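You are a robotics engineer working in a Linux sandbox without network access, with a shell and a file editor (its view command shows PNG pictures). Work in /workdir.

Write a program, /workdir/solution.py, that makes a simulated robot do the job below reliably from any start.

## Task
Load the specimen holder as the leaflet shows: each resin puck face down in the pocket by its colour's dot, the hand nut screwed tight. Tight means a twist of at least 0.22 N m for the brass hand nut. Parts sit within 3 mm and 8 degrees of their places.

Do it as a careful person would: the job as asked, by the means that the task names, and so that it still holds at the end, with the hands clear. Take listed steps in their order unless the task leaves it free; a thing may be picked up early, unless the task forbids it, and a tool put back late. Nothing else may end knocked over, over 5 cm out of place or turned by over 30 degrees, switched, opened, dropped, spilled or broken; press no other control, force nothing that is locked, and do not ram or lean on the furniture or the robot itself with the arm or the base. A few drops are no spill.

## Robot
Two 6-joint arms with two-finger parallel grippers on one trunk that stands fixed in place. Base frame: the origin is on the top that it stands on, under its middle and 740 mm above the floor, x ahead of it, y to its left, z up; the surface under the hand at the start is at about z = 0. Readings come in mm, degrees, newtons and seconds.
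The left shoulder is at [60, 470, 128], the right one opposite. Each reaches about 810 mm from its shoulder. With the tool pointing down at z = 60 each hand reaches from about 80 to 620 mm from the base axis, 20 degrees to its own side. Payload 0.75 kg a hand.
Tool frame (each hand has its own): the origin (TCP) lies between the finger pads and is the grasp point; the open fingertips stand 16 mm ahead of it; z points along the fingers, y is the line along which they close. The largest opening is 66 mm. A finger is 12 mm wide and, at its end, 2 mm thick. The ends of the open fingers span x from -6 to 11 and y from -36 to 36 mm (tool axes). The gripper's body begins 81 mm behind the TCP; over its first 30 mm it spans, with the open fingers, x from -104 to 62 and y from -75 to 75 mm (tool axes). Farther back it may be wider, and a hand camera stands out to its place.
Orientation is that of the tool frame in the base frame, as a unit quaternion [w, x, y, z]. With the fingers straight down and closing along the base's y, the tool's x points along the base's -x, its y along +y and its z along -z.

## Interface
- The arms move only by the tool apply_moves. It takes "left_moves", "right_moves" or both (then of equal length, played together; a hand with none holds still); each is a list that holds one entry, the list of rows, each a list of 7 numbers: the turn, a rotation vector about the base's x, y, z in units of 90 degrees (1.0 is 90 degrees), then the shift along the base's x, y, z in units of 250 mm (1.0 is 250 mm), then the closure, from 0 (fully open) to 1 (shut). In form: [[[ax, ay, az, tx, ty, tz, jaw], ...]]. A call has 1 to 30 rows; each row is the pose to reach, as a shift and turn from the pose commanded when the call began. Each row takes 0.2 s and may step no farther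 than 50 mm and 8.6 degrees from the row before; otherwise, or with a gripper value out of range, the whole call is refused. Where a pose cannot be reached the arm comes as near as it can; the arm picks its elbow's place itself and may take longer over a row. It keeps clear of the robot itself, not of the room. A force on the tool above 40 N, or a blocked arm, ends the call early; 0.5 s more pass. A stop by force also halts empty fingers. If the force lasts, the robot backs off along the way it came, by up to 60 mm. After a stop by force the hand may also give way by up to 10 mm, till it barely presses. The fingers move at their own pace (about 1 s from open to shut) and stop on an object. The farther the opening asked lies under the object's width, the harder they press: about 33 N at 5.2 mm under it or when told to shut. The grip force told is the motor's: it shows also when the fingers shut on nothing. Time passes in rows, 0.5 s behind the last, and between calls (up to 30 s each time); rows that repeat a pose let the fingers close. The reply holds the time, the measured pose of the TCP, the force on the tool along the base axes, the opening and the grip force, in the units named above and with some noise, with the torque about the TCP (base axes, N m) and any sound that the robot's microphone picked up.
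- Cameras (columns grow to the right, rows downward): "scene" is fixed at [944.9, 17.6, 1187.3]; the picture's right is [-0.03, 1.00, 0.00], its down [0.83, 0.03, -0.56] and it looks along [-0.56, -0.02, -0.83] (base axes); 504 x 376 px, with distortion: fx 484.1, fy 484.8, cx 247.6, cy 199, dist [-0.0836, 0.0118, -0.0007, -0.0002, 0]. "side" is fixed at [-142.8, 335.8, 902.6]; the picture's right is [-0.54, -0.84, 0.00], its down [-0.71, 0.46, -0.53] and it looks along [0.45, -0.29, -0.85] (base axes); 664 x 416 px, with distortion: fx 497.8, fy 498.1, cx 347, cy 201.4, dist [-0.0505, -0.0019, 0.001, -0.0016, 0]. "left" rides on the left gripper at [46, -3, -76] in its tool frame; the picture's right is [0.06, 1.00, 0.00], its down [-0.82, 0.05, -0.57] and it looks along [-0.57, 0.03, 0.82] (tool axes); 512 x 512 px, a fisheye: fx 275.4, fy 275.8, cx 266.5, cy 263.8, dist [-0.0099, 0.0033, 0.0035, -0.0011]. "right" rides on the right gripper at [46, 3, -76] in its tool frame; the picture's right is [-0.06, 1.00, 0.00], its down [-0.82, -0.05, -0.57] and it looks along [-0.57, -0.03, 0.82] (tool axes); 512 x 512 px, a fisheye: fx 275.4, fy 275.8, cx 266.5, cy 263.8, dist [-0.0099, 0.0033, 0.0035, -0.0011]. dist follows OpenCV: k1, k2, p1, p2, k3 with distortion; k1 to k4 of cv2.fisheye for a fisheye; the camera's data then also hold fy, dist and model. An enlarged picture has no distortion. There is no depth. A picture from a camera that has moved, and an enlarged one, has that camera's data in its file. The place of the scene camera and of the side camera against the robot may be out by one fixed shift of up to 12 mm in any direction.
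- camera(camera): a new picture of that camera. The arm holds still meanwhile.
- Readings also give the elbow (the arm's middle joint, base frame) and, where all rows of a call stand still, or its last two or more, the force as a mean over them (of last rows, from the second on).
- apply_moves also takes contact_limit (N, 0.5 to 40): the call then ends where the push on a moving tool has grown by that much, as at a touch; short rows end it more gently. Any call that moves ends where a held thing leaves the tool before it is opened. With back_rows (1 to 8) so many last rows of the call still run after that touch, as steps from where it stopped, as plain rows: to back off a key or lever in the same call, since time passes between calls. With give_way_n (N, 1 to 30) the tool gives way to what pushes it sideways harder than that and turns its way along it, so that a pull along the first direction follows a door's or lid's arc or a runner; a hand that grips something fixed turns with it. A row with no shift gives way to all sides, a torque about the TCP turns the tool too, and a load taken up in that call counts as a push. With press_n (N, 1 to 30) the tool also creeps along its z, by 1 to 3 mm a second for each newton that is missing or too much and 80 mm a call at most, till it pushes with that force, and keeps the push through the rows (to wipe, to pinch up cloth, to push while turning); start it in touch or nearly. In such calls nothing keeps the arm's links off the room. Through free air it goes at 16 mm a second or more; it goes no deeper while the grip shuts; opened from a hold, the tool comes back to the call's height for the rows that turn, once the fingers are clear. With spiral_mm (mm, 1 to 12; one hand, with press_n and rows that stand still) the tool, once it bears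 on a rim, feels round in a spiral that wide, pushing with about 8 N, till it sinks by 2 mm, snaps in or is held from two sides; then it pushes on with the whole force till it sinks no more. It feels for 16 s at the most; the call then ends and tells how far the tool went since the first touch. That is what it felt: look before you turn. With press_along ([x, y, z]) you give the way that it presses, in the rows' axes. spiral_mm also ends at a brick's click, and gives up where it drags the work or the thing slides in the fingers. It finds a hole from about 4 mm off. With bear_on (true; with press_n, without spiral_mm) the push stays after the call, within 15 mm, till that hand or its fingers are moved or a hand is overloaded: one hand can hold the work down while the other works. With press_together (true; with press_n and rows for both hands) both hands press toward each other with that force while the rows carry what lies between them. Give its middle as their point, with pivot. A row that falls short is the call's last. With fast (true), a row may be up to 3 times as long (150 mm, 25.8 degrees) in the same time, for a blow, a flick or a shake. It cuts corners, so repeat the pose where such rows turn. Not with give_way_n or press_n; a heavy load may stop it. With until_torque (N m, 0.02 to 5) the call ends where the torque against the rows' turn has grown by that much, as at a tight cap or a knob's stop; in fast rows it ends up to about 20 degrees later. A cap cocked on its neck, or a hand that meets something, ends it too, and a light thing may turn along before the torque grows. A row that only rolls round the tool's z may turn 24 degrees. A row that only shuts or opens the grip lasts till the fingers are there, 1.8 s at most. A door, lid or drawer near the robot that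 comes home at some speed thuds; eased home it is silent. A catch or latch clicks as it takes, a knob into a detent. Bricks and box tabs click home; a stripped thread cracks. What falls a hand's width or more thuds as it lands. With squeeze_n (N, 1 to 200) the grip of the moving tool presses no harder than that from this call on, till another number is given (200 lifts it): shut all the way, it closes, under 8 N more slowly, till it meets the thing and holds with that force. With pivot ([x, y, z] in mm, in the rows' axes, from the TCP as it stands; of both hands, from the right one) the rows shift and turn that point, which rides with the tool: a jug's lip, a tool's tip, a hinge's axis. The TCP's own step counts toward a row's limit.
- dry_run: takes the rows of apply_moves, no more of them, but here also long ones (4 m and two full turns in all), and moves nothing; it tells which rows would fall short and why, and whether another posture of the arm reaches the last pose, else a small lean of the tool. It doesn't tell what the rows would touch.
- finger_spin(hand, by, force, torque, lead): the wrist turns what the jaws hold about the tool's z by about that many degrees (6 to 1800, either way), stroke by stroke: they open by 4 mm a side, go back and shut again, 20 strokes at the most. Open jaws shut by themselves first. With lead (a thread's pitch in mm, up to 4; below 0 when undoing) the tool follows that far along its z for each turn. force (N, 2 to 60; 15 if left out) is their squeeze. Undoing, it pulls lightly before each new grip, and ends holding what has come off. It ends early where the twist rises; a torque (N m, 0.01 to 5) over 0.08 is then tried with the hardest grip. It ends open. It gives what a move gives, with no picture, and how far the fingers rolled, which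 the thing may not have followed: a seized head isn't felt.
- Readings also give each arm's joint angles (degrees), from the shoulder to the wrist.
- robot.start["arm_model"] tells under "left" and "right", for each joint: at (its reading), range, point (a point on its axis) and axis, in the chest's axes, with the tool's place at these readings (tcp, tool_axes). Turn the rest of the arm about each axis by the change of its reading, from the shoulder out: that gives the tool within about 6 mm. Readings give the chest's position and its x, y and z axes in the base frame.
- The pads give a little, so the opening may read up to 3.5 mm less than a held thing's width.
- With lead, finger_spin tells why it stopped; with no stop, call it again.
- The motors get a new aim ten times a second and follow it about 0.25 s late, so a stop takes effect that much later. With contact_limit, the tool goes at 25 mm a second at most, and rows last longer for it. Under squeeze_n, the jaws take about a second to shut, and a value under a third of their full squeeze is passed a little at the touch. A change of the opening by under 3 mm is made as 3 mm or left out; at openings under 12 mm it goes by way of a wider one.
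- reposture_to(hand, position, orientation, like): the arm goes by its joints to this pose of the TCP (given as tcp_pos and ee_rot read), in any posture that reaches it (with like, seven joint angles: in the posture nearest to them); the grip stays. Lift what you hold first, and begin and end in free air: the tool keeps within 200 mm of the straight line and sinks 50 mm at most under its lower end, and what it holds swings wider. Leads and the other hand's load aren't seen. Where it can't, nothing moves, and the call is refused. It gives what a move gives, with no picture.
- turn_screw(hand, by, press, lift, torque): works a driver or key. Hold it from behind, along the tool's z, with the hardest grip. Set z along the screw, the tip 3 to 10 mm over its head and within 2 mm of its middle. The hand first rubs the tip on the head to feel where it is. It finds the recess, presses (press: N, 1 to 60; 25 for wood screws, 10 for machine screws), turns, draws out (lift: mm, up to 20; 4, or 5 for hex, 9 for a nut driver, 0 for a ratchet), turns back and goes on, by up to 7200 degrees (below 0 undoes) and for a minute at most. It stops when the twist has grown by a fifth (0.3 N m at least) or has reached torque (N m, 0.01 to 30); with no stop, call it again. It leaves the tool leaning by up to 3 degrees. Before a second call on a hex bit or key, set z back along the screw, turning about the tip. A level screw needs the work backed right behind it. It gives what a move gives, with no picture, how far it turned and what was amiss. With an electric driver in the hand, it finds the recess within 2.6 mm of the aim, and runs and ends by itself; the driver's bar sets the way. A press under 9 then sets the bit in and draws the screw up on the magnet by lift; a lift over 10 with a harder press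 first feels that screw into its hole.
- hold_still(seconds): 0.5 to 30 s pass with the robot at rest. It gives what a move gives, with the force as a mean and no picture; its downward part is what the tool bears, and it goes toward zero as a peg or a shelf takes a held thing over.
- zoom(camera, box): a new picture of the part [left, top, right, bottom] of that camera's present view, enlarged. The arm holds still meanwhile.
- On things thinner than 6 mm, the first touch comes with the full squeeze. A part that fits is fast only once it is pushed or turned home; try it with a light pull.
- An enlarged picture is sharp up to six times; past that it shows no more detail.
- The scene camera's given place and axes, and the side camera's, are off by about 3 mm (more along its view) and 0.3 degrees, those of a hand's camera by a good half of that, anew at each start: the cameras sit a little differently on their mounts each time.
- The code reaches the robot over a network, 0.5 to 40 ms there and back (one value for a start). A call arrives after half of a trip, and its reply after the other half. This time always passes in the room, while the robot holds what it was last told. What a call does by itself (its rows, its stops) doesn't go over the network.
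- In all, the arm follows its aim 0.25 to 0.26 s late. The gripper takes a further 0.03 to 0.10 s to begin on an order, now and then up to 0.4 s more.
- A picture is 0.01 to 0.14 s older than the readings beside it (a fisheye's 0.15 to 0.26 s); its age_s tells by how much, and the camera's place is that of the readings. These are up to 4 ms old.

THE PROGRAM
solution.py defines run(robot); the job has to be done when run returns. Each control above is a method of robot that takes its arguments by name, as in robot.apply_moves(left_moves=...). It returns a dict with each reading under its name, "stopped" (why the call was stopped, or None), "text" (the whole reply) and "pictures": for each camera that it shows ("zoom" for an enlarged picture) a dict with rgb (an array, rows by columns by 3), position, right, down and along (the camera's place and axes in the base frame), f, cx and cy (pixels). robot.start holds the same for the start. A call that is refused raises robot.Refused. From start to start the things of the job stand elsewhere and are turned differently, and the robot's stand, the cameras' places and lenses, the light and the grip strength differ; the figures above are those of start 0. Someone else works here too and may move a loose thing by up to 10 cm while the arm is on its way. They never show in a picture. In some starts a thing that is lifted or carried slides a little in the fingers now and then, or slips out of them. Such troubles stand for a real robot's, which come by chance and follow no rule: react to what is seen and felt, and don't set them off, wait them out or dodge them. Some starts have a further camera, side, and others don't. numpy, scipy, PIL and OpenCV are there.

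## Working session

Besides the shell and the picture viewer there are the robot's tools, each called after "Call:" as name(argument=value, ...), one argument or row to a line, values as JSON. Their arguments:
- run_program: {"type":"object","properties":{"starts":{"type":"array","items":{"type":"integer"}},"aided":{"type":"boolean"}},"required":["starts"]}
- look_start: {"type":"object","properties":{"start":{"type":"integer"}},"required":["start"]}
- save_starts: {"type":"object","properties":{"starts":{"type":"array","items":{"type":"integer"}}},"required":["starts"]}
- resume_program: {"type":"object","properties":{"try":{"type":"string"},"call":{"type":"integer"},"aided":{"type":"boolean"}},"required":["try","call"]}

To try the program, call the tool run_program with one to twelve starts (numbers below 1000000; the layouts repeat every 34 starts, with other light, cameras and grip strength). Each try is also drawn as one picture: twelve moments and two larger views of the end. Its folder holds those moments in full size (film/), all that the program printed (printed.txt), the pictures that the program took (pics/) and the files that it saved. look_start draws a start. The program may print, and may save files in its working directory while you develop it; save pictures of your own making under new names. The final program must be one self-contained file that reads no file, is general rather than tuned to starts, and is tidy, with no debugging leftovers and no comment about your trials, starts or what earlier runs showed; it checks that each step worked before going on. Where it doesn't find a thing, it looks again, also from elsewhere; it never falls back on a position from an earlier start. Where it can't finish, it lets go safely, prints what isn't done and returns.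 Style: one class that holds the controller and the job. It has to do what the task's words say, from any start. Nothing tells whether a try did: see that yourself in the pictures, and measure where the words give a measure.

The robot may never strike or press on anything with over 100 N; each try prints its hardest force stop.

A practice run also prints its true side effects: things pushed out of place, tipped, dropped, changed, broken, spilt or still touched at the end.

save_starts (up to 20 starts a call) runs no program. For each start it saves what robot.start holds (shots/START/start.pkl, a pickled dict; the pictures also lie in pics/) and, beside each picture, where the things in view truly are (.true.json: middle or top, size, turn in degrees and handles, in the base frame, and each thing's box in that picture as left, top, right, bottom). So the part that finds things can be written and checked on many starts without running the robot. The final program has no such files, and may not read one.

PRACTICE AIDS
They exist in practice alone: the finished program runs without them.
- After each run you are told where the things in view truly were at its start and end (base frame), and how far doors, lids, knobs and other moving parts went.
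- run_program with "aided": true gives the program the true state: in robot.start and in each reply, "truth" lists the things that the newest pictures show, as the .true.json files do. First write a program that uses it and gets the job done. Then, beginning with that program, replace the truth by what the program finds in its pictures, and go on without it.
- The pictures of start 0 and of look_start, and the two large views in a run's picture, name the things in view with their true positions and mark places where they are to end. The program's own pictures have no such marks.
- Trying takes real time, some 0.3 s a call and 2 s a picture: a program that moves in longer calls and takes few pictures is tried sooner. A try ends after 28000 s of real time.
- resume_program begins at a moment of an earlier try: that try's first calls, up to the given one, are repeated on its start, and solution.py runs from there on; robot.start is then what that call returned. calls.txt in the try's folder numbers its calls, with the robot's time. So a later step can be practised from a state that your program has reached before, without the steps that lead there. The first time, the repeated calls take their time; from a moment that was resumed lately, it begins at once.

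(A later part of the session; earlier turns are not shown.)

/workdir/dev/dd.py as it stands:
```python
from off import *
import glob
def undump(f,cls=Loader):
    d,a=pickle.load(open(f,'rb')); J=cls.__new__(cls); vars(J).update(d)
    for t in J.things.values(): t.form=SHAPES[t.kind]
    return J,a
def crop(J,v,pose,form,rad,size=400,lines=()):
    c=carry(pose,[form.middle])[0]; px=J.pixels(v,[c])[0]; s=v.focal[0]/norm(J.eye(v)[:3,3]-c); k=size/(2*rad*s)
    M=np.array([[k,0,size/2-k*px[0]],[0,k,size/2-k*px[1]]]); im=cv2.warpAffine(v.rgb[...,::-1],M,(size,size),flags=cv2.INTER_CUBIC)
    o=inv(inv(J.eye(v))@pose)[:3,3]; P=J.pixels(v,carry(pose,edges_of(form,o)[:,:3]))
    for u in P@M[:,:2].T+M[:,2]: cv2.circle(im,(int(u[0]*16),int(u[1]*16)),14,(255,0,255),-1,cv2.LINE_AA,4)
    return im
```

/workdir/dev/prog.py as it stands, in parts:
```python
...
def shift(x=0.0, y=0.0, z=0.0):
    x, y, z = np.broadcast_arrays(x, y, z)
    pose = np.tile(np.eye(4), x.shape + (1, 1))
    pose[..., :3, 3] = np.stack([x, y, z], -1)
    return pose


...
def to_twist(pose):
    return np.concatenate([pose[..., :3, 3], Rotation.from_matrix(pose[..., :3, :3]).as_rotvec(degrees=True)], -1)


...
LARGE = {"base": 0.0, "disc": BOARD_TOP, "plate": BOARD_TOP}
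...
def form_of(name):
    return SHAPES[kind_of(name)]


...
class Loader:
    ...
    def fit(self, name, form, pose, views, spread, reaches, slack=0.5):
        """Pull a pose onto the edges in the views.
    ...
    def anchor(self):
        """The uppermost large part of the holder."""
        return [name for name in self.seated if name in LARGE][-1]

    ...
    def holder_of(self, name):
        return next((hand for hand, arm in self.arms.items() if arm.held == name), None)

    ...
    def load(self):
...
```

```bash
cd /workdir; grep -A22 "(63,)" runs/017_start29/lower.txt | cut -c1-100; grep -A24 "(63,)" runs/017_start9/lower.txt | cut -c1-100
```

```text
[77] left (63,) {'guided': True}
[[  0.1  -0.2 -79.9  -0.7  -0.2   0.2   0.   -3.1   5.6  -6. ]
 [ -0.    0.1 -79.7  -0.7  -0.2   0.2  -3.   -1.4   4.2  -3.1]
 [  0.2   1.2 -76.2  -0.3  -0.3   0.1  -3.    1.5  -2.8  -2.3]
 [  1.    0.2 -70.2  -0.5  -0.5   0.1  -3.    2.6  -5.2  -2.3]
 [  0.8   0.6 -67.4  -0.4  -0.3   0.2  -1.    2.4  -5.   -3. ]
 [  1.3  -0.2 -64.   -0.6  -0.4   0.2  -1.    3.4  -6.2  -2.9]
 [  0.4   0.5 -63.2  -0.2  -0.2   0.   -1.    5.   -8.2   2.6]
 [  0.4   0.5 -63.3   0.1  -0.1  -0.1  -3.    5.1  -9.2   3.5]
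 [  0.4   0.5 -63.3   0.1  -0.1  -0.1  -3.    4.4  -5.6   5.9]
 [  0.3   0.5 -63.3   0.6   0.1  -0.2  -3.    4.4  -6.    7.1]
 [  0.3   0.4 -63.3   0.6   0.1  -0.1  -1.5  -2.4   2.8   1.7]
 [  0.1   0.9 -63.3   0.8   0.1  -0.   -3.   -0.1   0.6   7. ]
 [  0.1   0.9 -63.2   0.8  -0.   -0.1  -1.5  -3.4   6.5   2.4]
 [  0.1   0.9 -63.2   0.8  -0.   -0.1  -1.    0.3  -4.1   8.1]
 [  0.1   0.9 -63.2   0.7   0.2  -0.1  -1.5   0.7  -2.7  10.2]
 [ -0.2  -2.4 -60.9  -0.1   0.2   0.    6.   -2.1   4.9  -4. ]]
[101] left (63,) {'guided': True}
[[ -0.   -2.9 -78.4  -1.3   0.1  -0.5   0.    3.1  -3.4  -7. ]
 [ -1.3  -0.6 -80.2  -0.7   0.5  -0.2  -3.    3.6  -7.6  -4.3]
 [ -1.6   0.4 -80.8  -0.2   0.6  -0.2  -3.    5.   -8.3  -3.7]
 [ -0.5  -0.1 -75.   -0.3   0.3  -0.2  -3.    5.9 -10.3  -2.8]
 [ -0.3  -0.5 -71.9  -0.3   0.3  -0.2  -3.    5.   -9.9  -3.7]
 [ -0.6  -0.1 -72.   -0.4   0.4  -0.2  -3.    1.7  -2.1  -4.2]
 [ -1.4   1.  -71.9   0.    0.6  -0.3  -3.    4.5  -6.9  -2.1]
 [ -1.2   1.3 -70.9   0.1   0.7  -0.2  -1.    3.9  -7.3  -2.7]
 [  1.5   0.2 -66.4  -0.   -0.1   0.3  -1.    5.3  -9.   -4.2]
 [  1.5   0.2 -65.5   0.    0.1   0.3  -1.    5.3  -9.3  -3. ]
 [  1.1  -0.2 -63.7   0.    0.1   0.3  -1.    2.1  -3.7  -5.9]
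 [  0.4  -0.5 -63.9   0.    0.1   0.3  -1.    4.2  -6.1  -3.6]
 [ -0.    0.4 -64.1   0.2   0.2   0.3  -3.    2.4  -3.2  -3.7]
 [ -0.9  -0.4 -61.1   0.2   0.2   0.3  -3.    4.   -6.6   1.1]
 [ -0.9  -0.4 -61.1   0.5   0.2   0.2  -5.    3.3  -3.4   5.4]
 [ -0.9  -0.3 -61.    0.8   0.3   0.2  -5.    1.3   0.1  10.2]
 [ -0.8  -0.3 -61.1   0.8   0.2  -0.1  -1.5  -1.1   2.8   4.5]
 [ -0.9  -0.3 -61.    0.9   0.2   0.   -5.   -0.6   2.2  10.8]
 [ -0.8  -0.4 -61.    0.9   0.2   0.   -1.5  -1.1   3.7  11. ]
 [ -0.7  -0.7 -60.6   0.6   0.3   0.1   6.   -7.4   9.5  -0.6]]
[132] left (63,) {'guided': True}
[[ -1.2   0.2 -86.4  -0.2   0.1   0.2   0.    0.3  -0.4  -6.6]
 [ -1.6   0.4 -84.8  -0.2   0.1   0.2  -3.    5.7  -9.4  -2.1]
 [ -1.1  -0.  -81.   -0.2   0.1   0.1  -3.    6.6  -9.4  -2. ]
 [ -0.9  -0.3 -74.7  -0.3   0.2  -0.   -3.    7.1 -10.5  -3.4]
 [ -0.9   0.1 -73.1  -0.2   0.2  -0.   -3.    6.8 -10.9  -3.1]
 [ -1.    0.  -70.8  -0.1   0.4  -0.2  -3.    6.6 -10.4  -3.4]
 [ -0.6   0.  -70.   -0.2   0.2  -0.1  -1.    6.4 -10.   -3. ]
 [ -0.6   0.2 -67.6  -0.1   0.4  -0.2  -3.    6.1  -9.7  -3. ]
 [ -0.6  -0.  -64.8  -0.1   0.4  -0.2  -3.    5.1  -7.5  -3.2]
 [  0.2  -1.  -60.3  -0.2   0.2  -0.2  -3.    6.8  -9.9  -3.1]
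 [ -0.1   0.2 -58.5   0.1   0.6  -0.1  -5.    5.8  -8.4  -3.5]
 [  0.6   0.4 -55.2   0.2   0.5  -0.1  -5.    3.5  -7.   -2.9]
 [  0.8   0.  -50.7   0.3   0.7  -0.1  -5.    4.4  -6.9  -2.2]
 [  0.7   0.8 -48.3   0.6   0.4  -0.3  -5.    3.6  -6.   -2.3]
 [  0.6   0.9 -48.3   0.8   0.4   0.1  -5.   -0.5   2.   -3.7]
 [  0.6   1.  -46.    0.8   0.6   0.1  -5.   -0.3   1.8  -2.4]
 [  0.4   0.8 -42.6   0.8   0.4   0.1  -5.    0.8   0.3  -0.6]
 [  0.3   0.8 -39.7   0.7   0.5  -0.   -5.    1.    1.3   4.4]
 [  0.3  -0.  -29.7  -0.1   0.   -0.1  -5.   -1.9   3.9  -3. ]
 [ -0.2   0.8 -26.6   0.    0.1  -0.1  -5.   -0.8   0.1  -2.4]
 [ -0.1   0.7 -21.3  -0.1   0.   -0.2  -5.    0.6   0.8   0.3]
 [ -0.4   0.7 -16.6   0.    0.1  -0.2  -5.   -0.9   1.4  -1.2]
[84] left (63,) {'guided': True}
[[ -0.3  -0.2 -81.8  -0.6  -0.    0.1   0.   -3.1   5.9  -4.5]
 [ -0.6   0.9 -81.7  -0.3   0.1   0.1  -3.    0.8   1.3  -1.8]
 [ -0.6   0.9 -77.5  -0.3   0.1   0.2  -3.    0.6  -3.1  -0.9]
 [ -0.5   0.5 -74.8  -0.3   0.1   0.1  -3.    0.6  -1.8  -2.5]
 [  0.6   0.1 -71.   -0.4  -0.1  -0.2  -3.    0.8  -2.8  -2.8]
 [  0.5  -0.1 -68.4  -0.3  -0.   -0.2  -3.    1.5  -3.1  -1.9]
 [  0.5  -0.  -66.3  -0.3  -0.   -0.2  -3.    0.6  -2.2  -1.6]
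 [  0.8  -0.  -64.   -0.3  -0.   -0.3  -3.   -0.8  -2.7  -1.3]
 [  0.4   0.7 -61.9  -0.2  -0.1  -0.2  -3.   -1.    2.7  -2.6]
 [  0.3   1.1 -59.5  -0.1  -0.   -0.2  -3.    0.7  -1.1  -1.5]
 [  0.3   0.7 -54.7  -0.2  -0.1  -0.3  -5.    0.4  -1.4  -0.6]
 [  0.4   0.8 -49.9  -0.1  -0.   -0.2  -5.    0.4  -0.5  -2.1]
 [  0.2   1.  -44.9  -0.1  -0.   -0.1  -5.    0.   -1.2  -0.8]
 [  0.4   0.4 -39.9  -0.2  -0.   -0.1  -5.    0.3   0.2  -1.5]
 [  0.4   0.8 -35.4  -0.2  -0.   -0.   -5.    0.2  -0.9  -1.2]
 [  0.4   0.6 -30.2  -0.2  -0.    0.   -5.    0.1  -0.5  -1. ]
 [  0.5   0.9 -25.3  -0.2  -0.1   0.2  -5.    0.1  -0.1  -1.4]
 [  0.5   0.7 -19.5  -0.4  -0.1  -0.   -5.   -1.4   0.3  -1.2]
 [  0.5   1.  -14.9  -0.5  -0.2   0.   -5.   -0.3   2.   -1.5]
 [  0.5   0.8 -10.3  -0.4  -0.2  -0.   -5.   -0.8   1.5  -0.8]
 [  0.3   0.8  -4.9  -0.2  -0.    0.   -5.   -0.4   0.1  -0.9]
 [  0.4   0.7  -1.3  -0.2  -0.1   0.1  -3.4  -0.1  -0.4  -0.8]
 [  0.5   0.8  -0.9  -0.1  -0.1  -0.1  -1.2  -0.4  -0.6   1.4]]
[108] right () {'entry': 15}
```

```bash
cd /workdir; cat > dev/t17.py <<'E'
from dd import *
import sys,re
class L(Loader):
    def eye(s,v): return getattr(v,'fix',np.eye(4))@super().eye(v)
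for d in sorted(glob.glob('/workdir/runs/017_start*')):
  for f in sorted(glob.glob(d+'/st/*_refit.pkl')):
    J,a=undump(f,L); name,pose,views=a[:3]
    if name not in LARGE or not J.holder_of(name): continue
    pose=J.things[name].pose; an=J.anchor(); A=J.things[an]
    f1=J.fit(name,form_of(name),pose,views,[6,6,6,6,6,4],(10,8,6,5,4,3,2,1.5,1,.8),1.5)
    out=''
    for v in views:
        g=J.fit(an,A.form,A.pose,[v],[1.5,1.5,1.5,.4,.4,.4],(4,3,2,1.5,1,.8),.01); v.fix=A.pose@inv(g.pose)
        out+=' %.2f %s'%(g.quality,to_twist(inv(A.pose)@g.pose))
    f2=J.fit(name,form_of(name),f1.pose,views,[4,4,4,4,4,4],(4,3,2,1.5,1,.8),1.)
    f3=J.fit(name,form_of(name),f2.pose,views,[4,4,4,4,4,4],(2,1.5,1,.8),.2)
    fs=[J.fit(name,form_of(name),f2.pose,[v],[6,6,6,6,6,4],(4,3,2,1.5,1,.8),.3) for v in views]
    print(d[-2:],f[-14:-10],name[0],'q %.2f %.2f %.2f'%(f1.quality,f2.quality,f3.quality),f2.pose[:3,3]-f1.pose[:3,3],fs[0].pose[:3,3]-fs[1].pose[:3,3],out)
E
cd dev; timeout 550 python3 t17.py
```

```text
t0 0063 d q 0.70 0.66 0.35 [ 0.19  0.28 -0.03] [-1.83  3.83  2.07]  0.62 [ 0.49  0.56  0.22  0.03 -0.    0.  ] 0.79 [-0.49 -1.14 -0.83  0.11 -0.01 -0.21]
t0 0069 d q 0.73 0.68 0.57 [0.12 0.19 0.19] [ 1.02 -2.58  0.69]  0.90 [-0.59 -0.93 -0.93  0.17  0.03 -0.17] 0.51 [ 0.25  0.48  0.19 -0.02  0.   -0.01]
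t0 0089 d q 0.67 0.61 0.52 [-0.08  0.48  0.16] [-1.98  3.82 -2.44]  0.56 [ 0.34  0.2  -0.28 -0.07  0.02 -0.  ] 0.80 [-0.52 -0.7  -0.9   0.16  0.02 -0.18]
t0 0111 d q 0.66 0.60 0.40 [ 0.76 -0.28  0.23] [ 1.27 -2.32 -4.8 ]  0.90 [-0.6  -1.17 -1.36  0.17  0.07 -0.16] 0.57 [-0.25  0.47  0.16 -0.02  0.01 -0.  ]
t0 0204 d q 0.70 0.64 0.58 [ 0.69 -0.73  0.21] [-1.17 -1.5   3.89]  0.90 [-2.03  0.78  0.28  0.1  -0.13  0.25] 0.81 [ 0.74 -0.79 -0.72  0.13  0.01 -0.02]
t0 0210 d q 0.73 0.71 0.73 [ 0.08 -0.08  0.04] [ 0.45  0.15 -0.15]  0.92 [ 0.68 -0.68 -0.43  0.11  0.03 -0.1 ] 0.92 [-0.79  0.6   0.32 -0.02 -0.06  0.09]
t0 0812 p q 0.79 0.79 0.79 [-0.18  0.2  -0.05] [ 0.93 -0.02  0.41]  0.67 [ 0.54  0.51  0.03 -0.02  0.01  0.07] 0.70 [-0.05 -0.18  0.05 -0.02  0.    0.01]
t1 0062 d q 0.72 0.72 0.71 [ 0.18 -0.62  0.01] [-0.1  -0.37  0.41]  0.97 [-2.11 -0.27  0.25  0.03 -0.05  0.22] 0.71 [ 0.63  0.07 -0.6   0.01 -0.09  0.01]
t1 0576 p q 0.88 0.88 0.82 [ 0.06 -0.01  0.19] [0.29 0.55 1.77]  0.82 [-0.07  0.44 -0.18  0.01 -0.02  0.02] 0.81 [ 0.1  -0.64 -0.38 -0.04  0.02  0.01]
10 0063 d q 0.68 0.69 0.63 [ 0.31 -0.16  0.39] [-1.42  0.16  1.1 ]  0.93 [-0.52  0.32  0.29  0.01  0.04  0.03] 0.88 [ 0.19 -0.79 -1.23  0.08 -0.1  -0.13]
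10 0611 p q 0.84 0.84 0.84 [-0.06 -0.03 -0.11] [ 0.53 -0.24  0.72]  0.67 [ 0.03  0.47 -0.31  0.02 -0.01 -0.  ] 0.77 [ 0.08 -0.41  0.11 -0.02 -0.03  0.01]
11 0121 d q 0.76 0.76 0.74 [ 0.17 -0.12  0.26] [-1.34  0.05  0.64]  0.96 [-1.22  0.47  0.06 -0.04 -0.01  0.04] 0.90 [ 1.12 -0.54 -0.81  0.06 -0.06  0.03]
11 0671 p q 0.84 0.84 0.79 [-0.01 -0.06 -0.18] [ 0.23 -0.43  0.5 ]  0.64 [0.35 0.48 0.27 0.01 0.   0.  ] 0.73 [-0.33 -0.43  0.02 -0.03 -0.02 -0.01]
t2 0063 d q 0.76 0.76 0.75 [-0.03 -0.05  0.04] [-0.23  0.61  0.08]  0.96 [-0.13 -0.2  -0.16  0.01 -0.01  0.05] 0.71 [ 0.06  0.28  0.11  0.03  0.03 -0.08]
t2 0507 p q 0.88 0.89 0.89 [-0.09 -0.02  0.08] [ 0.18 -0.52  0.56]  0.74 [-0.31  0.59 -0.31  0.01 -0.02 -0.01] 0.81 [ 0.3  -0.37  0.11 -0.02 -0.    0.02]
22 0063 d q 0.72 0.71 0.69 [0.03 0.   0.01] [-0.18 -0.32  0.82]  0.96 [-1.33 -0.23  0.09 -0.01 -0.03  0.01] 0.80 [ 1.11  0.2  -0.18  0.   -0.03  0.07]
22 0627 p q 0.85 0.86 0.77 [-0.    0.02  0.05] [0.72 0.15 1.34]  0.70 [ 0.71 -0.13  0.37 -0.01  0.03 -0.03] 0.75 [-0.66  0.12 -0.47 -0.06  0.02  0.01]
29 0062 d q 0.78 0.75 0.40 [-0.06  0.68  0.13] [-0.69  4.07  0.12]  0.63 [ 1.24 -0.58  0.68  0.05  0.03  0.15] 0.75 [ 0.57  0.36 -0.66 -0.   -0.02  0.04]
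29 0082 d q 0.79 0.80 0.64 [ 0.15 -0.15  0.07] [-0.14  0.41 -2.29]  0.78 [ 1.11  0.24 -0.66  0.    0.    0.02] 0.91 [-1.49 -0.3   0.25  0.03 -0.06  0.06]
29 0106 d q 0.78 0.77 0.56 [ 0.02 -0.21  0.13] [-0.32  0.7  -2.74]  0.88 [-1.43 -0.02  0.14  0.02 -0.07  0.05] 0.79 [ 1.1  -0.05 -0.61  0.01 -0.01  0.04]
29 0716 p q 0.86 0.86 0.83 [-0.16 -0.19  0.26] [ 0.01 -0.42  0.86]  0.77 [-0.9   0.79 -0.32  0.02 -0.02  0.01] 0.79 [ 0.64 -0.53 -0.31 -0.01 -0.    0.03]
32 0064 d q 0.78 0.77 0.72 [0.68 0.1  0.02] [-1.3   0.33  0.76]  0.92 [-0.3  -1.17  0.52  0.02  0.03  0.09] 0.76 [ 1.52  1.28 -1.33  0.01  0.13  0.19]
33 0062 d q 0.76 0.75 0.75 [ 0.11  0.07 -0.12] [-0.51 -0.61  0.7 ]  0.91 [-0.06 -1.16  0.08 -0.01  0.03  0.02] 0.81 [ 0.19  1.08 -0.18  0.02 -0.    0.07]
33 0599 p q 0.80 0.80 0.79 [ 0.25 -0.06  0.07] [-0.45 -0.83 -0.25]  0.64 [-0.24  0.1   0.18  0.03  0.04 -0.05] 0.70 [ 0.65 -0.28 -0.27  0.03  0.04  0.01]
t6 0065 d q 0.73 0.68 0.33 [-0.11  0.66 -0.02] [-1.45  4.61  1.4 ]  0.59 [0.94 0.65 0.   0.   0.   0.02] 0.88 [-0.41 -0.86 -0.66  0.06 -0.07 -0.09]
t6 0152 d q 0.74 0.72 0.54 [ 0.09 -0.37 -0.05] [-1.22  2.47 -0.36]  0.62 [-0.78  0.04  1.18 -0.19  0.17 -0.03] 0.86 [-0.24 -0.87 -1.02  0.06 -0.1  -0.12]
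t6 0235 d q 0.75 0.70 0.33 [0.19 0.58 0.25] [-1.45  3.96  1.82]  0.56 [ 0.98  0.41  0.09  0.    0.02 -0.05] 0.78 [-0.35 -1.   -1.1   0.16  0.04 -0.13]
t6 0318 d q 0.73 0.70 0.53 [ 0.15 -0.43 -0.07] [-1.16  2.42 -0.39]  0.63 [-1.04 -0.01  1.22 -0.2   0.15 -0.03] 0.86 [-0.13 -0.9  -1.03  0.09 -0.07 -0.13]
t6 0324 d q 0.75 0.71 0.70 [ 0.27 -0.03 -0.02] [ 1.05 -0.31 -0.19]  0.90 [ 0.67 -0.85 -0.62  0.13  0.04 -0.06] 0.89 [-0.86  0.65  0.45 -0.04 -0.01  0.07]
t6 0804 p q 0.79 0.79 0.79 [-0.12  0.27 -0.11] [ 0.57 -0.51  0.36]  0.69 [ 1.28  0.13  0.17  0.    0.03 -0.02] 0.73 [-0.63  0.17 -0.   -0.03 -0.   -0.  ]
t7 0062 d q 0.77 0.75 0.77 [0.16 0.03 0.07] [-0.06  0.08  0.78]  0.91 [-0.12 -1.48 -0.03  0.01  0.02  0.07] 0.80 [ 0.23  1.21 -0.36  0.06 -0.    0.02]
t7 0586 p q 0.86 0.86 0.84 [0.05 0.05 0.34] [ 0.77 -0.43  0.97]  0.78 [ 0.09  0.16 -0.36  0.02  0.02  0.01] 0.83 [-0.    0.02 -0.36  0.01 -0.03 -0.  ]
t9 0062 d q 0.73 0.74 0.72 [ 0.92 -0.09  0.23] [-0.71  0.15  0.66]  0.93 [ 0.18  0.24 -0.23 -0.06 -0.07 -0.03] 0.68 [-1.48 -0.06 -0.28  0.15 -0.34  0.03]
t9 0518 p q 0.91 0.91 0.81 [-0.   -0.23  0.3 ] [ 1.13 -1.52  0.82]  0.72 [ 0.2   0.65 -0.4  -0.06 -0.01  0.03] 0.78 [-0.14 -0.19 -0.09 -0.02  0.03  0.  ]
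```

```bash
cd /workdir; cat > dev/t17.py <<'E'
from dd import *
import sys,re
class L(Loader):
    def eye(s,v): return getattr(v,'fix',np.eye(4))@super().eye(v)
for d in sorted(glob.glob('/workdir/runs/017_start*')):
  for f in sorted(glob.glob(d+'/st/*_refit.pkl')):
    J,a=undump(f,L); name,pose,views=a[:3]
    if name not in LARGE or not J.holder_of(name): continue
    pose=J.things[name].pose; an=J.anchor(); A=J.things[an]
    f1=J.fit(name,form_of(name),pose,views,[6,6,6,6,6,4],(10,8,6,5,4,3,2,1.5,1,.8),1.5)
    out=''
    for v in views:
        gs=[J.fit(an,A.form,shift(*m)@A.pose,[v],[3,3,3,.5,.5,.5],(4,3,2,1.5,1,.8),.01) for m in np.vstack([[0,0,0],3*np.eye(3),-3*np.eye(3)])]
        g=max(gs,key=lambda g:g.quality); v.fix=A.pose@inv(g.pose)
        out+=' %.2f %s'%(g.quality,to_twist(inv(A.pose)@g.pose))
    f2=J.fit(name,form_of(name),f1.pose,views,[4,4,4,4,4,4],(4,3,2,1.5,1,.8),1.)
    f3=J.fit(name,form_of(name),f2.pose,views,[4,4,4,4,4,4],(2,1.5,1,.8),.2)
    fs=[J.fit(name,form_of(name),f2.pose,[v],[6,6,6,6,6,4],(4,3,2,1.5,1,.8),.3) for v in views]
    print(d[-2:],f[-14:-10],name[0],'q %.2f %.2f %.2f'%(f1.quality,f2.quality,f3.quality),f2.pose[:3,3]-f1.pose[:3,3],fs[0].pose[:3,3]-fs[1].pose[:3,3],out)
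E
cd dev; timeout 550 python3 t17.py
```

```text
t0 0063 d q 0.70 0.70 0.64 [ 0.72 -2.33  0.4 ] [-1.43 -0.5   1.49]  0.90 [-4.31  0.58  0.23  0.07  0.04  0.09] 0.85 [-0.58 -1.24 -1.25  0.05 -0.14 -0.24]
t0 0069 d q 0.73 0.70 0.63 [ 0.35 -1.64  0.75] [ 1.06 -0.04  0.89]  0.92 [-0.8  -1.06 -1.46  0.13 -0.04 -0.19] 0.93 [-2.59  0.61 -0.04  0.02 -0.04 -0.03]
t0 0089 d q 0.67 0.65 0.49 [ 0.39 -2.26  1.31] [-1.79  0.26 -2.78]  0.90 [-3.98  0.55 -1.11  0.05  0.02  0.09] 0.85 [-0.78 -1.01 -2.02 -0.06 -0.24 -0.17]
t0 0111 d q 0.66 0.62 0.51 [ 1.14 -2.01  0.64] [ 1.39  0.68 -4.66]  0.91 [-0.73 -1.24 -1.56  0.27  0.1  -0.23] 0.92 [-3.28  0.43  0.32  0.02 -0.03 -0.04]
t0 0204 d q 0.70 0.69 0.61 [ 0.38 -0.9   0.55] [-1.   -0.98  2.92]  0.90 [-2.1   0.78  0.32  0.13 -0.13  0.29] 0.87 [ 0.58 -0.99 -1.68 -0.11 -0.27 -0.03]
t0 0210 d q 0.73 0.69 0.70 [ 0.12 -0.07  0.05] [ 0.71  0.26 -0.55]  0.92 [ 0.77 -0.66 -0.21  0.22  0.06 -0.13] 0.93 [-0.81  0.67  0.12 -0.05 -0.03  0.1 ]
t0 0812 p q 0.79 0.79 0.74 [-0.23  0.08 -0.24] [ 1.12 -0.05  0.88]  0.66 [ 0.38  0.51  0.03 -0.04  0.01  0.08] 0.73 [-0.16 -0.01  0.53 -0.05 -0.01  0.04]
t1 0062 d q 0.72 0.70 0.68 [ 0.41 -0.68  0.46] [-0.55 -0.56 -0.24]  0.97 [-2.24 -0.28  0.15  0.05  0.01  0.24] 0.74 [ 0.58 -0.15 -1.36  0.19  0.03  0.1 ]
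t1 0576 p q 0.88 0.88 0.89 [ 0.16 -0.03  0.57] [-0.03  0.29  0.81]  0.83 [-0.18  0.38 -0.19  0.03 -0.02  0.  ] 0.88 [ 0.21 -1.07 -1.37 -0.05  0.04 -0.02]
10 0063 d q 0.68 0.70 0.64 [ 0.35 -0.21  0.51] [-1.51  0.31  0.91]  0.93 [-0.53  0.33  0.29  0.02  0.06  0.04] 0.89 [ 0.16 -0.86 -1.46  0.09 -0.18 -0.14]
10 0611 p q 0.84 0.84 0.85 [-0.13  0.29  0.17] [0.25 0.34 1.09]  0.75 [ 0.77  0.62 -0.82 -0.01 -0.06  0.02] 0.79 [ 0.18 -0.53 -0.03 -0.06 -0.05  0.02]
11 0121 d q 0.76 0.76 0.73 [ 0.24 -0.15  0.31] [-1.41  0.04  0.94]  0.96 [-1.32  0.56 -0.17 -0.01  0.03  0.04] 0.91 [ 1.18 -0.51 -0.72  0.11 -0.1   0.04]
11 0671 p q 0.84 0.84 0.79 [-0.22  0.12 -0.36] [0.11 0.29 1.34]  0.71 [ 0.88  1.    0.03  0.05 -0.   -0.02] 0.74 [-0.49 -0.22  0.64 -0.05 -0.04  0.01]
t2 0063 d q 0.76 0.68 0.40 [ 1.77  0.14 -0.43] [-4.94  0.26  0.26]  0.96 [-0.17 -0.21 -0.32  0.04 -0.06  0.05] 0.79 [ 0.12 -4.51  0.05  0.09  0.13  0.01]
t2 0507 p q 0.88 0.89 0.90 [-0.15  0.02  0.24] [ 0.01 -0.3   1.07]  0.76 [-0.05  0.82 -0.75  0.04 -0.06  0.  ] 0.82 [ 0.26 -0.36  0.18 -0.03 -0.    0.02]
22 0063 d q 0.72 0.72 0.69 [ 0.04  0.05 -0.02] [-0.23 -0.24  0.71]  0.96 [-1.36 -0.23  0.16 -0.03  0.04  0.01] 0.80 [ 1.12  0.19 -0.22  0.02 -0.03  0.07]
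22 0627 p q 0.85 0.86 0.78 [0.04 0.15 0.25] [0.72 0.42 1.51]  0.79 [ 1.12 -0.11  0.05  0.02 -0.04 -0.06] 0.76 [-0.65  0.08 -0.61 -0.08  0.04 -0.  ]
29 0062 d q 0.78 0.78 0.78 [ 0.38 -1.03 -0.03] [-0.48  0.34 -0.46]  0.98 [-2.76 -0.65  0.81  0.05  0.04  0.25] 0.76 [ 0.56  0.33 -0.85  0.08  0.01  0.04]
29 0082 d q 0.79 0.78 0.67 [ 0.3  -0.16  0.34] [ 0.13  0.63 -1.93]  0.79 [ 1.07  0.12 -1.13  0.14  0.12  0.03] 0.91 [-1.59 -0.28  0.15  0.08 -0.03  0.05]
29 0106 d q 0.78 0.76 0.53 [ 0.14 -0.26  0.33] [-0.46  0.43 -2.85]  0.91 [-1.52 -0.01 -0.04  0.08 -0.11  0.05] 0.79 [ 1.07 -0.11 -0.91  0.12  0.07  0.05]
29 0716 p q 0.86 0.86 0.76 [-0.29 -0.1   0.33] [-0.2  -0.13  1.42]  0.77 [-0.6   1.04 -0.68  0.01 -0.04  0.04] 0.79 [ 0.64 -0.52 -0.12 -0.05 -0.03  0.06]
32 0064 d q 0.78 0.76 0.71 [0.73 0.1  0.15] [-1.44  0.35  0.79]  0.93 [-0.37 -1.23  0.35 -0.01  0.06  0.09] 0.75 [ 1.62  1.28 -1.47  0.04  0.14  0.23]
33 0062 d q 0.76 0.75 0.75 [ 0.14  0.18 -0.16] [-0.53 -0.57  0.53]  0.91 [-0.06 -1.18  0.19 -0.09  0.05  0.02] 0.82 [ 0.23  1.11 -0.24 -0.    0.    0.09]
33 0599 p q 0.80 0.80 0.79 [0.33 0.04 0.05] [-0.39 -0.7  -0.54]  0.69 [-0.15  0.27  0.34  0.03  0.05 -0.11] 0.70 [ 0.64 -0.23 -0.39  0.03  0.06 -0.01]
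t6 0065 d q 0.73 0.71 0.65 [ 0.6  -2.13  0.27] [-1.22 -0.21  1.53]  0.82 [-4.04  0.78 -0.25  0.1   0.01  0.08] 0.88 [-0.41 -0.87 -0.66  0.1  -0.09 -0.1 ]
t6 0152 d q 0.74 0.72 0.66 [ 0.47 -1.5   0.63] [-1.38  0.24  0.97]  0.88 [-2.96  0.8  -0.44  0.12  0.03  0.09] 0.87 [-0.36 -0.98 -1.29  0.03 -0.11 -0.13]
t6 0235 d q 0.75 0.72 0.68 [ 0.74 -2.04  1.06] [-1.23  0.01  1.14]  0.85 [-3.66  0.7  -0.48  0.15 -0.02 -0.02] 0.86 [-0.6  -1.3  -2.19  0.01 -0.22 -0.21]
t6 0318 d q 0.73 0.70 0.67 [ 0.58 -1.69  0.7 ] [-1.32  0.13  0.99]  0.86 [-3.35  0.84 -0.58  0.14 -0.01  0.08] 0.86 [-0.23 -0.99 -1.4   0.05 -0.15 -0.15]
t6 0324 d q 0.75 0.69 0.68 [ 0.27 -0.09  0.14] [ 1.33 -0.37 -0.41]  0.91 [ 0.67 -0.87 -0.66  0.18  0.01 -0.07] 0.90 [-0.91  0.75  0.17 -0.1   0.05  0.07]
t6 0804 p q 0.79 0.79 0.80 [-0.06  0.32 -0.2 ] [ 0.77 -0.45  0.14]  0.73 [ 1.36 -0.03  0.38  0.02  0.01 -0.07] 0.72 [-0.6   0.15 -0.02 -0.06 -0.   -0.  ]
t7 0062 d q 0.77 0.75 0.77 [0.3  0.06 0.29] [-0.32 -0.06  0.5 ]  0.91 [-0.12 -1.59 -0.12 -0.05  0.03  0.08] 0.80 [ 0.35  1.2  -0.73 -0.03  0.09  0.04]
t7 0586 p q 0.86 0.85 0.79 [0.12 0.29 1.01] [ 0.54 -0.04  1.62]  0.84 [ 0.02  0.57 -1.4  -0.02 -0.    0.03] 0.84 [ 0.23  0.14 -0.75  0.02 -0.07 -0.01]
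t9 0062 d q 0.73 0.74 0.72 [ 1.03 -0.08  0.42] [-0.94  0.07  0.62]  0.93 [ 0.24  0.34 -0.45 -0.05 -0.13 -0.04] 0.68 [-1.75  0.07 -0.55  0.24 -0.34  0.04]
t9 0518 p q 0.91 0.91 0.81 [ 0.02 -0.21  0.39] [ 1.12 -1.56  0.79]  0.73 [ 0.17  0.65 -0.47 -0.06 -0.02  0.03] 0.78 [-0.22 -0.24 -0.2  -0.02  0.05  0.  ]
```

```bash
cd /workdir; cat > dev/lg.py <<'E'
import pickle,sys,numpy as np
np.set_printoptions(precision=1,suppress=True,linewidth=200)
def stream(d):
    out=[]
    with open(d+'/log.stream','rb') as f:
        for _ in range(100000):
            try: out.append(pickle.load(f))
            except Exception: break
    return out
if __name__=='__main__':
    S=stream(sys.argv[1]); a,b=int(sys.argv[2]),int(sys.argv[3])
    for i in range(a,min(b+1,len(S))):
        c,kw,r=S[i]; h=[k[:-6] for k in kw if k.endswith('_moves')] or [kw.get('hand') or kw.get('camera')]; h=h[0]
        rows=np.array(kw[h+'_moves'][0]) if h+'_moves' in kw else None
        print(i,c,h,'' if rows is None else 'n%d last %s'%(len(rows),rows[-1]*[90,90,90,250,250,250,1]),*([np.array(r[h+k]) for k in('_tcp_pos','_force','_opening','_joint angles')] if h+'_tcp_pos' in r else []),r.get('stopped') or '')
        if len(sys.argv)>4 and rows is not None: print(rows*[90,90,90,250,250,250,1])
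E
python3 dev/lg.py runs/017_start6 58 70; python3 dev/lg.py runs/017_start6 66 66 v; cat src/a_geometry.py | sed -n 95,200p
```

```text
58 apply_moves left n3 last [ 0.  0.  0. -0.  0.  0.  1.] [353.2 161.3  49.8] [0.1 0.8 9.6] 29.6 [ 46.1  14.    0.  108.2   1.   45.8 -18.2] 
59 apply_moves left n8 last [-1.  -1.4  0.5  4.1 -1.1 58.2  1. ] [352.2 163.2  88.6] [ 0.1 -1.2 -7.6] 29.6 [ 46.1  10.6   0.  104.4   0.7  54.  -17.7] 
60 apply_moves left n12 last [  -0.4    1.5    1.7  -52.9 -201.2   27.1    1. ] [304.2 -38.6 124. ] [-3.9  9.8 -5.5] 29.6 [65.5 36.2  0.  56.7 -3.3 75.8  4.3] 
61 apply_moves right n17 last [  20.5   12.6   15.7 -109.7  311.8  -40.3    0. ] [ 158.2 -131.1  205.5] [-2.3 -4.5 -2.6] 66.0 [ 61.8  -7.6   0.  106.2  22.6  73.7  41.1] 
62 zoom right  
63 apply_moves right n16 last [  8.9 -56.1  63.4 129.4 -25.6  95.9   0. ] [ 284.3 -155.   299.8] [-2.8 -3.2 -3.7] 66.0 [ 51.2 -13.9   0.   97.    7.   65.9 -39.1] 
64 apply_moves right n16 last [-36.1 -32.2  55.  149.7 -10.8 -89.5   0. ] [ 433.9 -165.5  210.6] [-5.1 -3.9 -2.1] 66.0 [  41.6    7.     0.    88.7   -6.9   58.3 -112.7] 
65 zoom right  
66 apply_moves left n20 last [-0.   0.3 -0.4  0.7  0.1 -1.9  1. ] [303.9 -37.5 149. ] [ 1.9 -4.  -0.1] 29.6 [65.5 33.5  0.  57.  -3.4 75.7  4.4] stopped in row 5 (left hand): the force on the tool passed its limit at 40 N (the readings are from after the stop); the commanded pose is now the measured one
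67 reposture_to left  [303.9 -37.4 148.8] [-1.8  3.  -4.4] 29.6 [65.5 33.5  0.  57.  -3.4 75.7  4.4] 
68 apply_moves left n12 last [  1.2   0.9  13.1  51.  199.1 -56.2   1. ] [351.9 162.6  87.5] [ 5.2 -6.2 -5.4] 29.6 [ 47.4  10.5   0.  105.   -2.3  53.    0. ] 
69 apply_moves left n1 last [-0.1 -0.2  0.   1.2 -0.7 -2.9  1. ] [352.1 162.8  87.6] [ 2.2 -2.6 -5. ] 29.6 [ 47.3  10.4   0.  105.   -2.4  53.    0. ] 
70 apply_moves left n1 last [-0.1 -0.1 -0.   1.  -0.8 -2.9  1. ] [354.3 161.   88. ] [ 3.4 -4.  -3.4] 29.6 [ 47.3  10.4   0.  105.1  -2.4  52.1  -0.2] 
66 apply_moves left n20 last [-0.   0.3 -0.4  0.7  0.1 -1.9  1. ] [303.9 -37.5 149. ] [ 1.9 -4.  -0.1] 29.6 [65.5 33.5  0.  57.  -3.4 75.7  4.4] stopped in row 5 (left hand): the force on the tool passed its limit at 40 N (the readings are from after the stop); the commanded pose is now the measured one
[[ -3.9  -1.7  -0.1  -0.7   3.7  44.2   1. ]
 [ -7.2  -3.2  -0.2  -2.5   7.4  78.6   1. ]
 [-10.3  -4.5  -0.2  -5.   12.5 111.    1. ]
 [-13.1  -5.8  -0.3  -7.9  18.7 140.3   1. ]
 [-15.6  -6.9  -0.3 -11.1  25.3 165.8   1. ]
 [-17.7  -7.8  -0.4 -14.1  31.7 186.9   1. ]
 [-19.4  -8.6  -0.4 -16.6  37.3 203.3   1. ]
 [-20.5  -9.1  -0.4 -18.4  41.4 214.5   1. ]
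 [-21.1  -9.4  -0.4 -19.4  43.6 220.6   1. ]
 [-21.2  -9.4  -0.5 -19.5  43.8 221.3   1. ]
 [-19.4  -8.5  -0.5 -16.2  36.5 202.7   1. ]
 [-18.4  -8.1  -0.5 -14.5  32.8 192.4   1. ]
 [-16.9  -7.4  -0.5 -12.2  27.6 176.7   1. ]
 [-14.9  -6.4  -0.5  -9.4  21.5 156.1   1. ]
 [-12.5  -5.3  -0.5  -6.6  15.1 130.8   1. ]
 [ -9.7  -4.1  -0.5  -3.8   9.3 101.6   1. ]
 [ -6.7  -2.7  -0.5  -1.5   4.5  69.1   1. ]
 [ -3.4  -1.2  -0.5   0.    1.3  34.3   1. ]
 [ -0.    0.3  -0.4   0.7   0.1  -1.9   1. ]
 [ -0.    0.3  -0.4   0.7   0.1  -1.9   1. ]]


def shares(count):
    """So many shares of a way, from just after its start to its end."""
    return np.arange(1, count + 1) / count


def eased(share):
    return share * share * (3 - 2 * share)


def yaw_of(pose):
    return np.degrees(np.arctan2(pose[..., 1, 0] - pose[..., 0, 1], pose[..., 0, 0] + pose[..., 1, 1]))


def tilt_of(pose):
    return np.degrees(np.arccos(np.clip(pose[..., 2, 2], -1, 1)))


def lean_of(tool):
    return 180 - tilt_of(tool)


def levelled(pose, z):
    return shift(*pose[:2, 3], z) @ turn("z", yaw_of(pose))


def spun_like(pose, other):
    """The pose, turned about its own z to be as like the other as it can."""
    return pose @ turn("z", yaw_of(inv(pose) @ other))


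# ------------------------------------------------------------------ the arms

HANDS = ("left", "right")
SIDE = {"left": 1, "right": -1}
OTHER = {"left": "right", "right": "left"}
SHOULDER = {hand: np.array([60.0, 470.0 * side, 128.0]) for hand, side in SIDE.items()}
UPPER_ARM, ELBOW_OFFSET, FOREARM, WRIST_TO_TCP = 300.0, 60.0, 300.0, 200.0
DOWN = turn("y", 180)
FULL_OPENING = 66.0

# Sections of a finger in the tool frame: z, least x, most x, inner face, outer face.
FINGER = np.array([[16, 0, 10, -1.3, 1], [0, -6, 12, 0, 8], [-38, -21, 20, 4, 24],
                   [-52, -27, 28, 5.5, 26], [-74, -27, 30, 6.5, 28]], float)

# The gripper's rail, its wrist and the two camera housings, as ranges of x, y and z.
HAND_BOXES = np.array([[[-20, 30], [-76, 76], [-99, -74]], [[-38, 36], [-36, 36], [-230, -100]],
                       [[-113, -62], [-25, 25], [-137, -96]], [[43, 63], [-10, 10], [-96, -76]]], float)


def forward(hand, joints):
    """Tool pose for the joint angles (base, shoulder, elbow, forearm roll, wrist, tool roll)."""
    q = np.moveaxis(joints, -1, 0)
    return (shift(*SHOULDER[hand]) @ turn("z", q[0]) @ turn("y", q[1])
            @ shift(ELBOW_OFFSET, 0, UPPER_ARM) @ turn("y", q[2]) @ shift(z=FOREARM)
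            @ turn("z", q[3]) @ turn("y", q[4]) @ turn("z", q[5]) @ shift(z=WRIST_TO_TCP))


def inverse(hand, pose):
    """Elbow-up joint angles for tool poses; beyond its reach the arm comes out stretched."""
    wrist = pose[..., :3, 3] - WRIST_TO_TCP * pose[..., :3, 2] - SHOULDER[hand]
    upper, offset = np.hypot(UPPER_ARM, ELBOW_OFFSET), np.arctan2(ELBOW_OFFSET, UPPER_ARM)
    cosine = ((wrist ** 2).sum(-1) - upper ** 2 - FOREARM ** 2) / (2 * upper * FOREARM)
    bend = np.arccos(np.clip(cosine, -1, 1))
    slope = (np.arctan2(norm(wrist[..., :2], axis=-1), wrist[..., 2])
             - np.arctan2(FOREARM * np.sin(bend), upper + FOREARM * np.cos(bend)))
    base, shoulder, elbow = bearing(wrist), np.degrees(slope - offset), np.degrees(bend + offset)
    rest = turn("y", -shoulder - elbow) @ turn("z", -base) @ pose
    roll = np.degrees(np.arctan2(rest[..., 2, 1], -rest[..., 2, 0]))
    return np.stack([base, shoulder, elbow, bearing(rest[..., :3, 2]), tilt_of(rest), roll], -1)


def friction_lag(joints):
    """How far each joint stays from its command while its angle grows, and while it shrinks."""
    upper, fore = np.radians(joints[..., 1]), np.radians(joints[..., 1] + joints[..., 2])
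    lever = UPPER_ARM * np.sin(upper) + ELBOW_OFFSET * np.cos(upper) + FOREARM * np.sin(fore)
    lag = np.tile([[-0.15, 0.1, 0.03, -0.28, -0.27, -0.22], [0.15, 0, 0.95, 0.28, 0.22, 0.22]],
                  lever.shape + (1, 1))
    lag[..., 1, 1] = np.maximum(0.0045 * lever - 0.25, 0.4)
    return lag


def strain(hand, joints):
    """The cost of a posture: it grows toward the arm's limits and is infinite beyond them."""
    base, shoulder, elbow, forearm, wrist, roll = np.moveaxis(joints, -1, 0)
    nearness = np.stack([ramp(SIDE[hand] * base, -66, -75), ramp(shoulder, 55, 66), ramp(elbow, 62, 31),
                         ramp(elbow, 140, 160), ramp(abs(forearm), 70, 140), ramp(wrist, 35, 15),
                         ramp(wrist, 108, 122), ramp(abs(roll), 140, 168)])
    return np.where(nearness.max(0) < 1, 5 * (nearness ** 3).sum(0) + abs(roll) / 200, np.inf)


def finger_points(opening, side, heights=FINGER[:, 0]):
    sections = np.transpose([np.interp(np.negative(heights), -FINGER[:, 0], column) for column in FINGER.T])
    return np.array([[x, side * (opening / 2 + y), z] for z, x0, x1, inner, outer in sections
                     for x in (x0, (x0 + x1) / 2, x1) for y in (inner, outer)])


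@lru_cache
def hand_points(opening):
    """Points all over a gripper, in the tool frame."""
    heights = (16, 12, 7, 2, -4, -12, -21, -31, -42, -54, -66)
    boxes = [np.stack(np.meshgrid(*[np.linspace(low, high, int((high - low) / 26) + 2) for low, high in box]), -1)
             for box in HAND_BOXES]
    return np.vstack([finger_points(opening, side, heights) for side in (-1, 1)]
                     + [box.reshape(-1, 3) for box in boxes])
```

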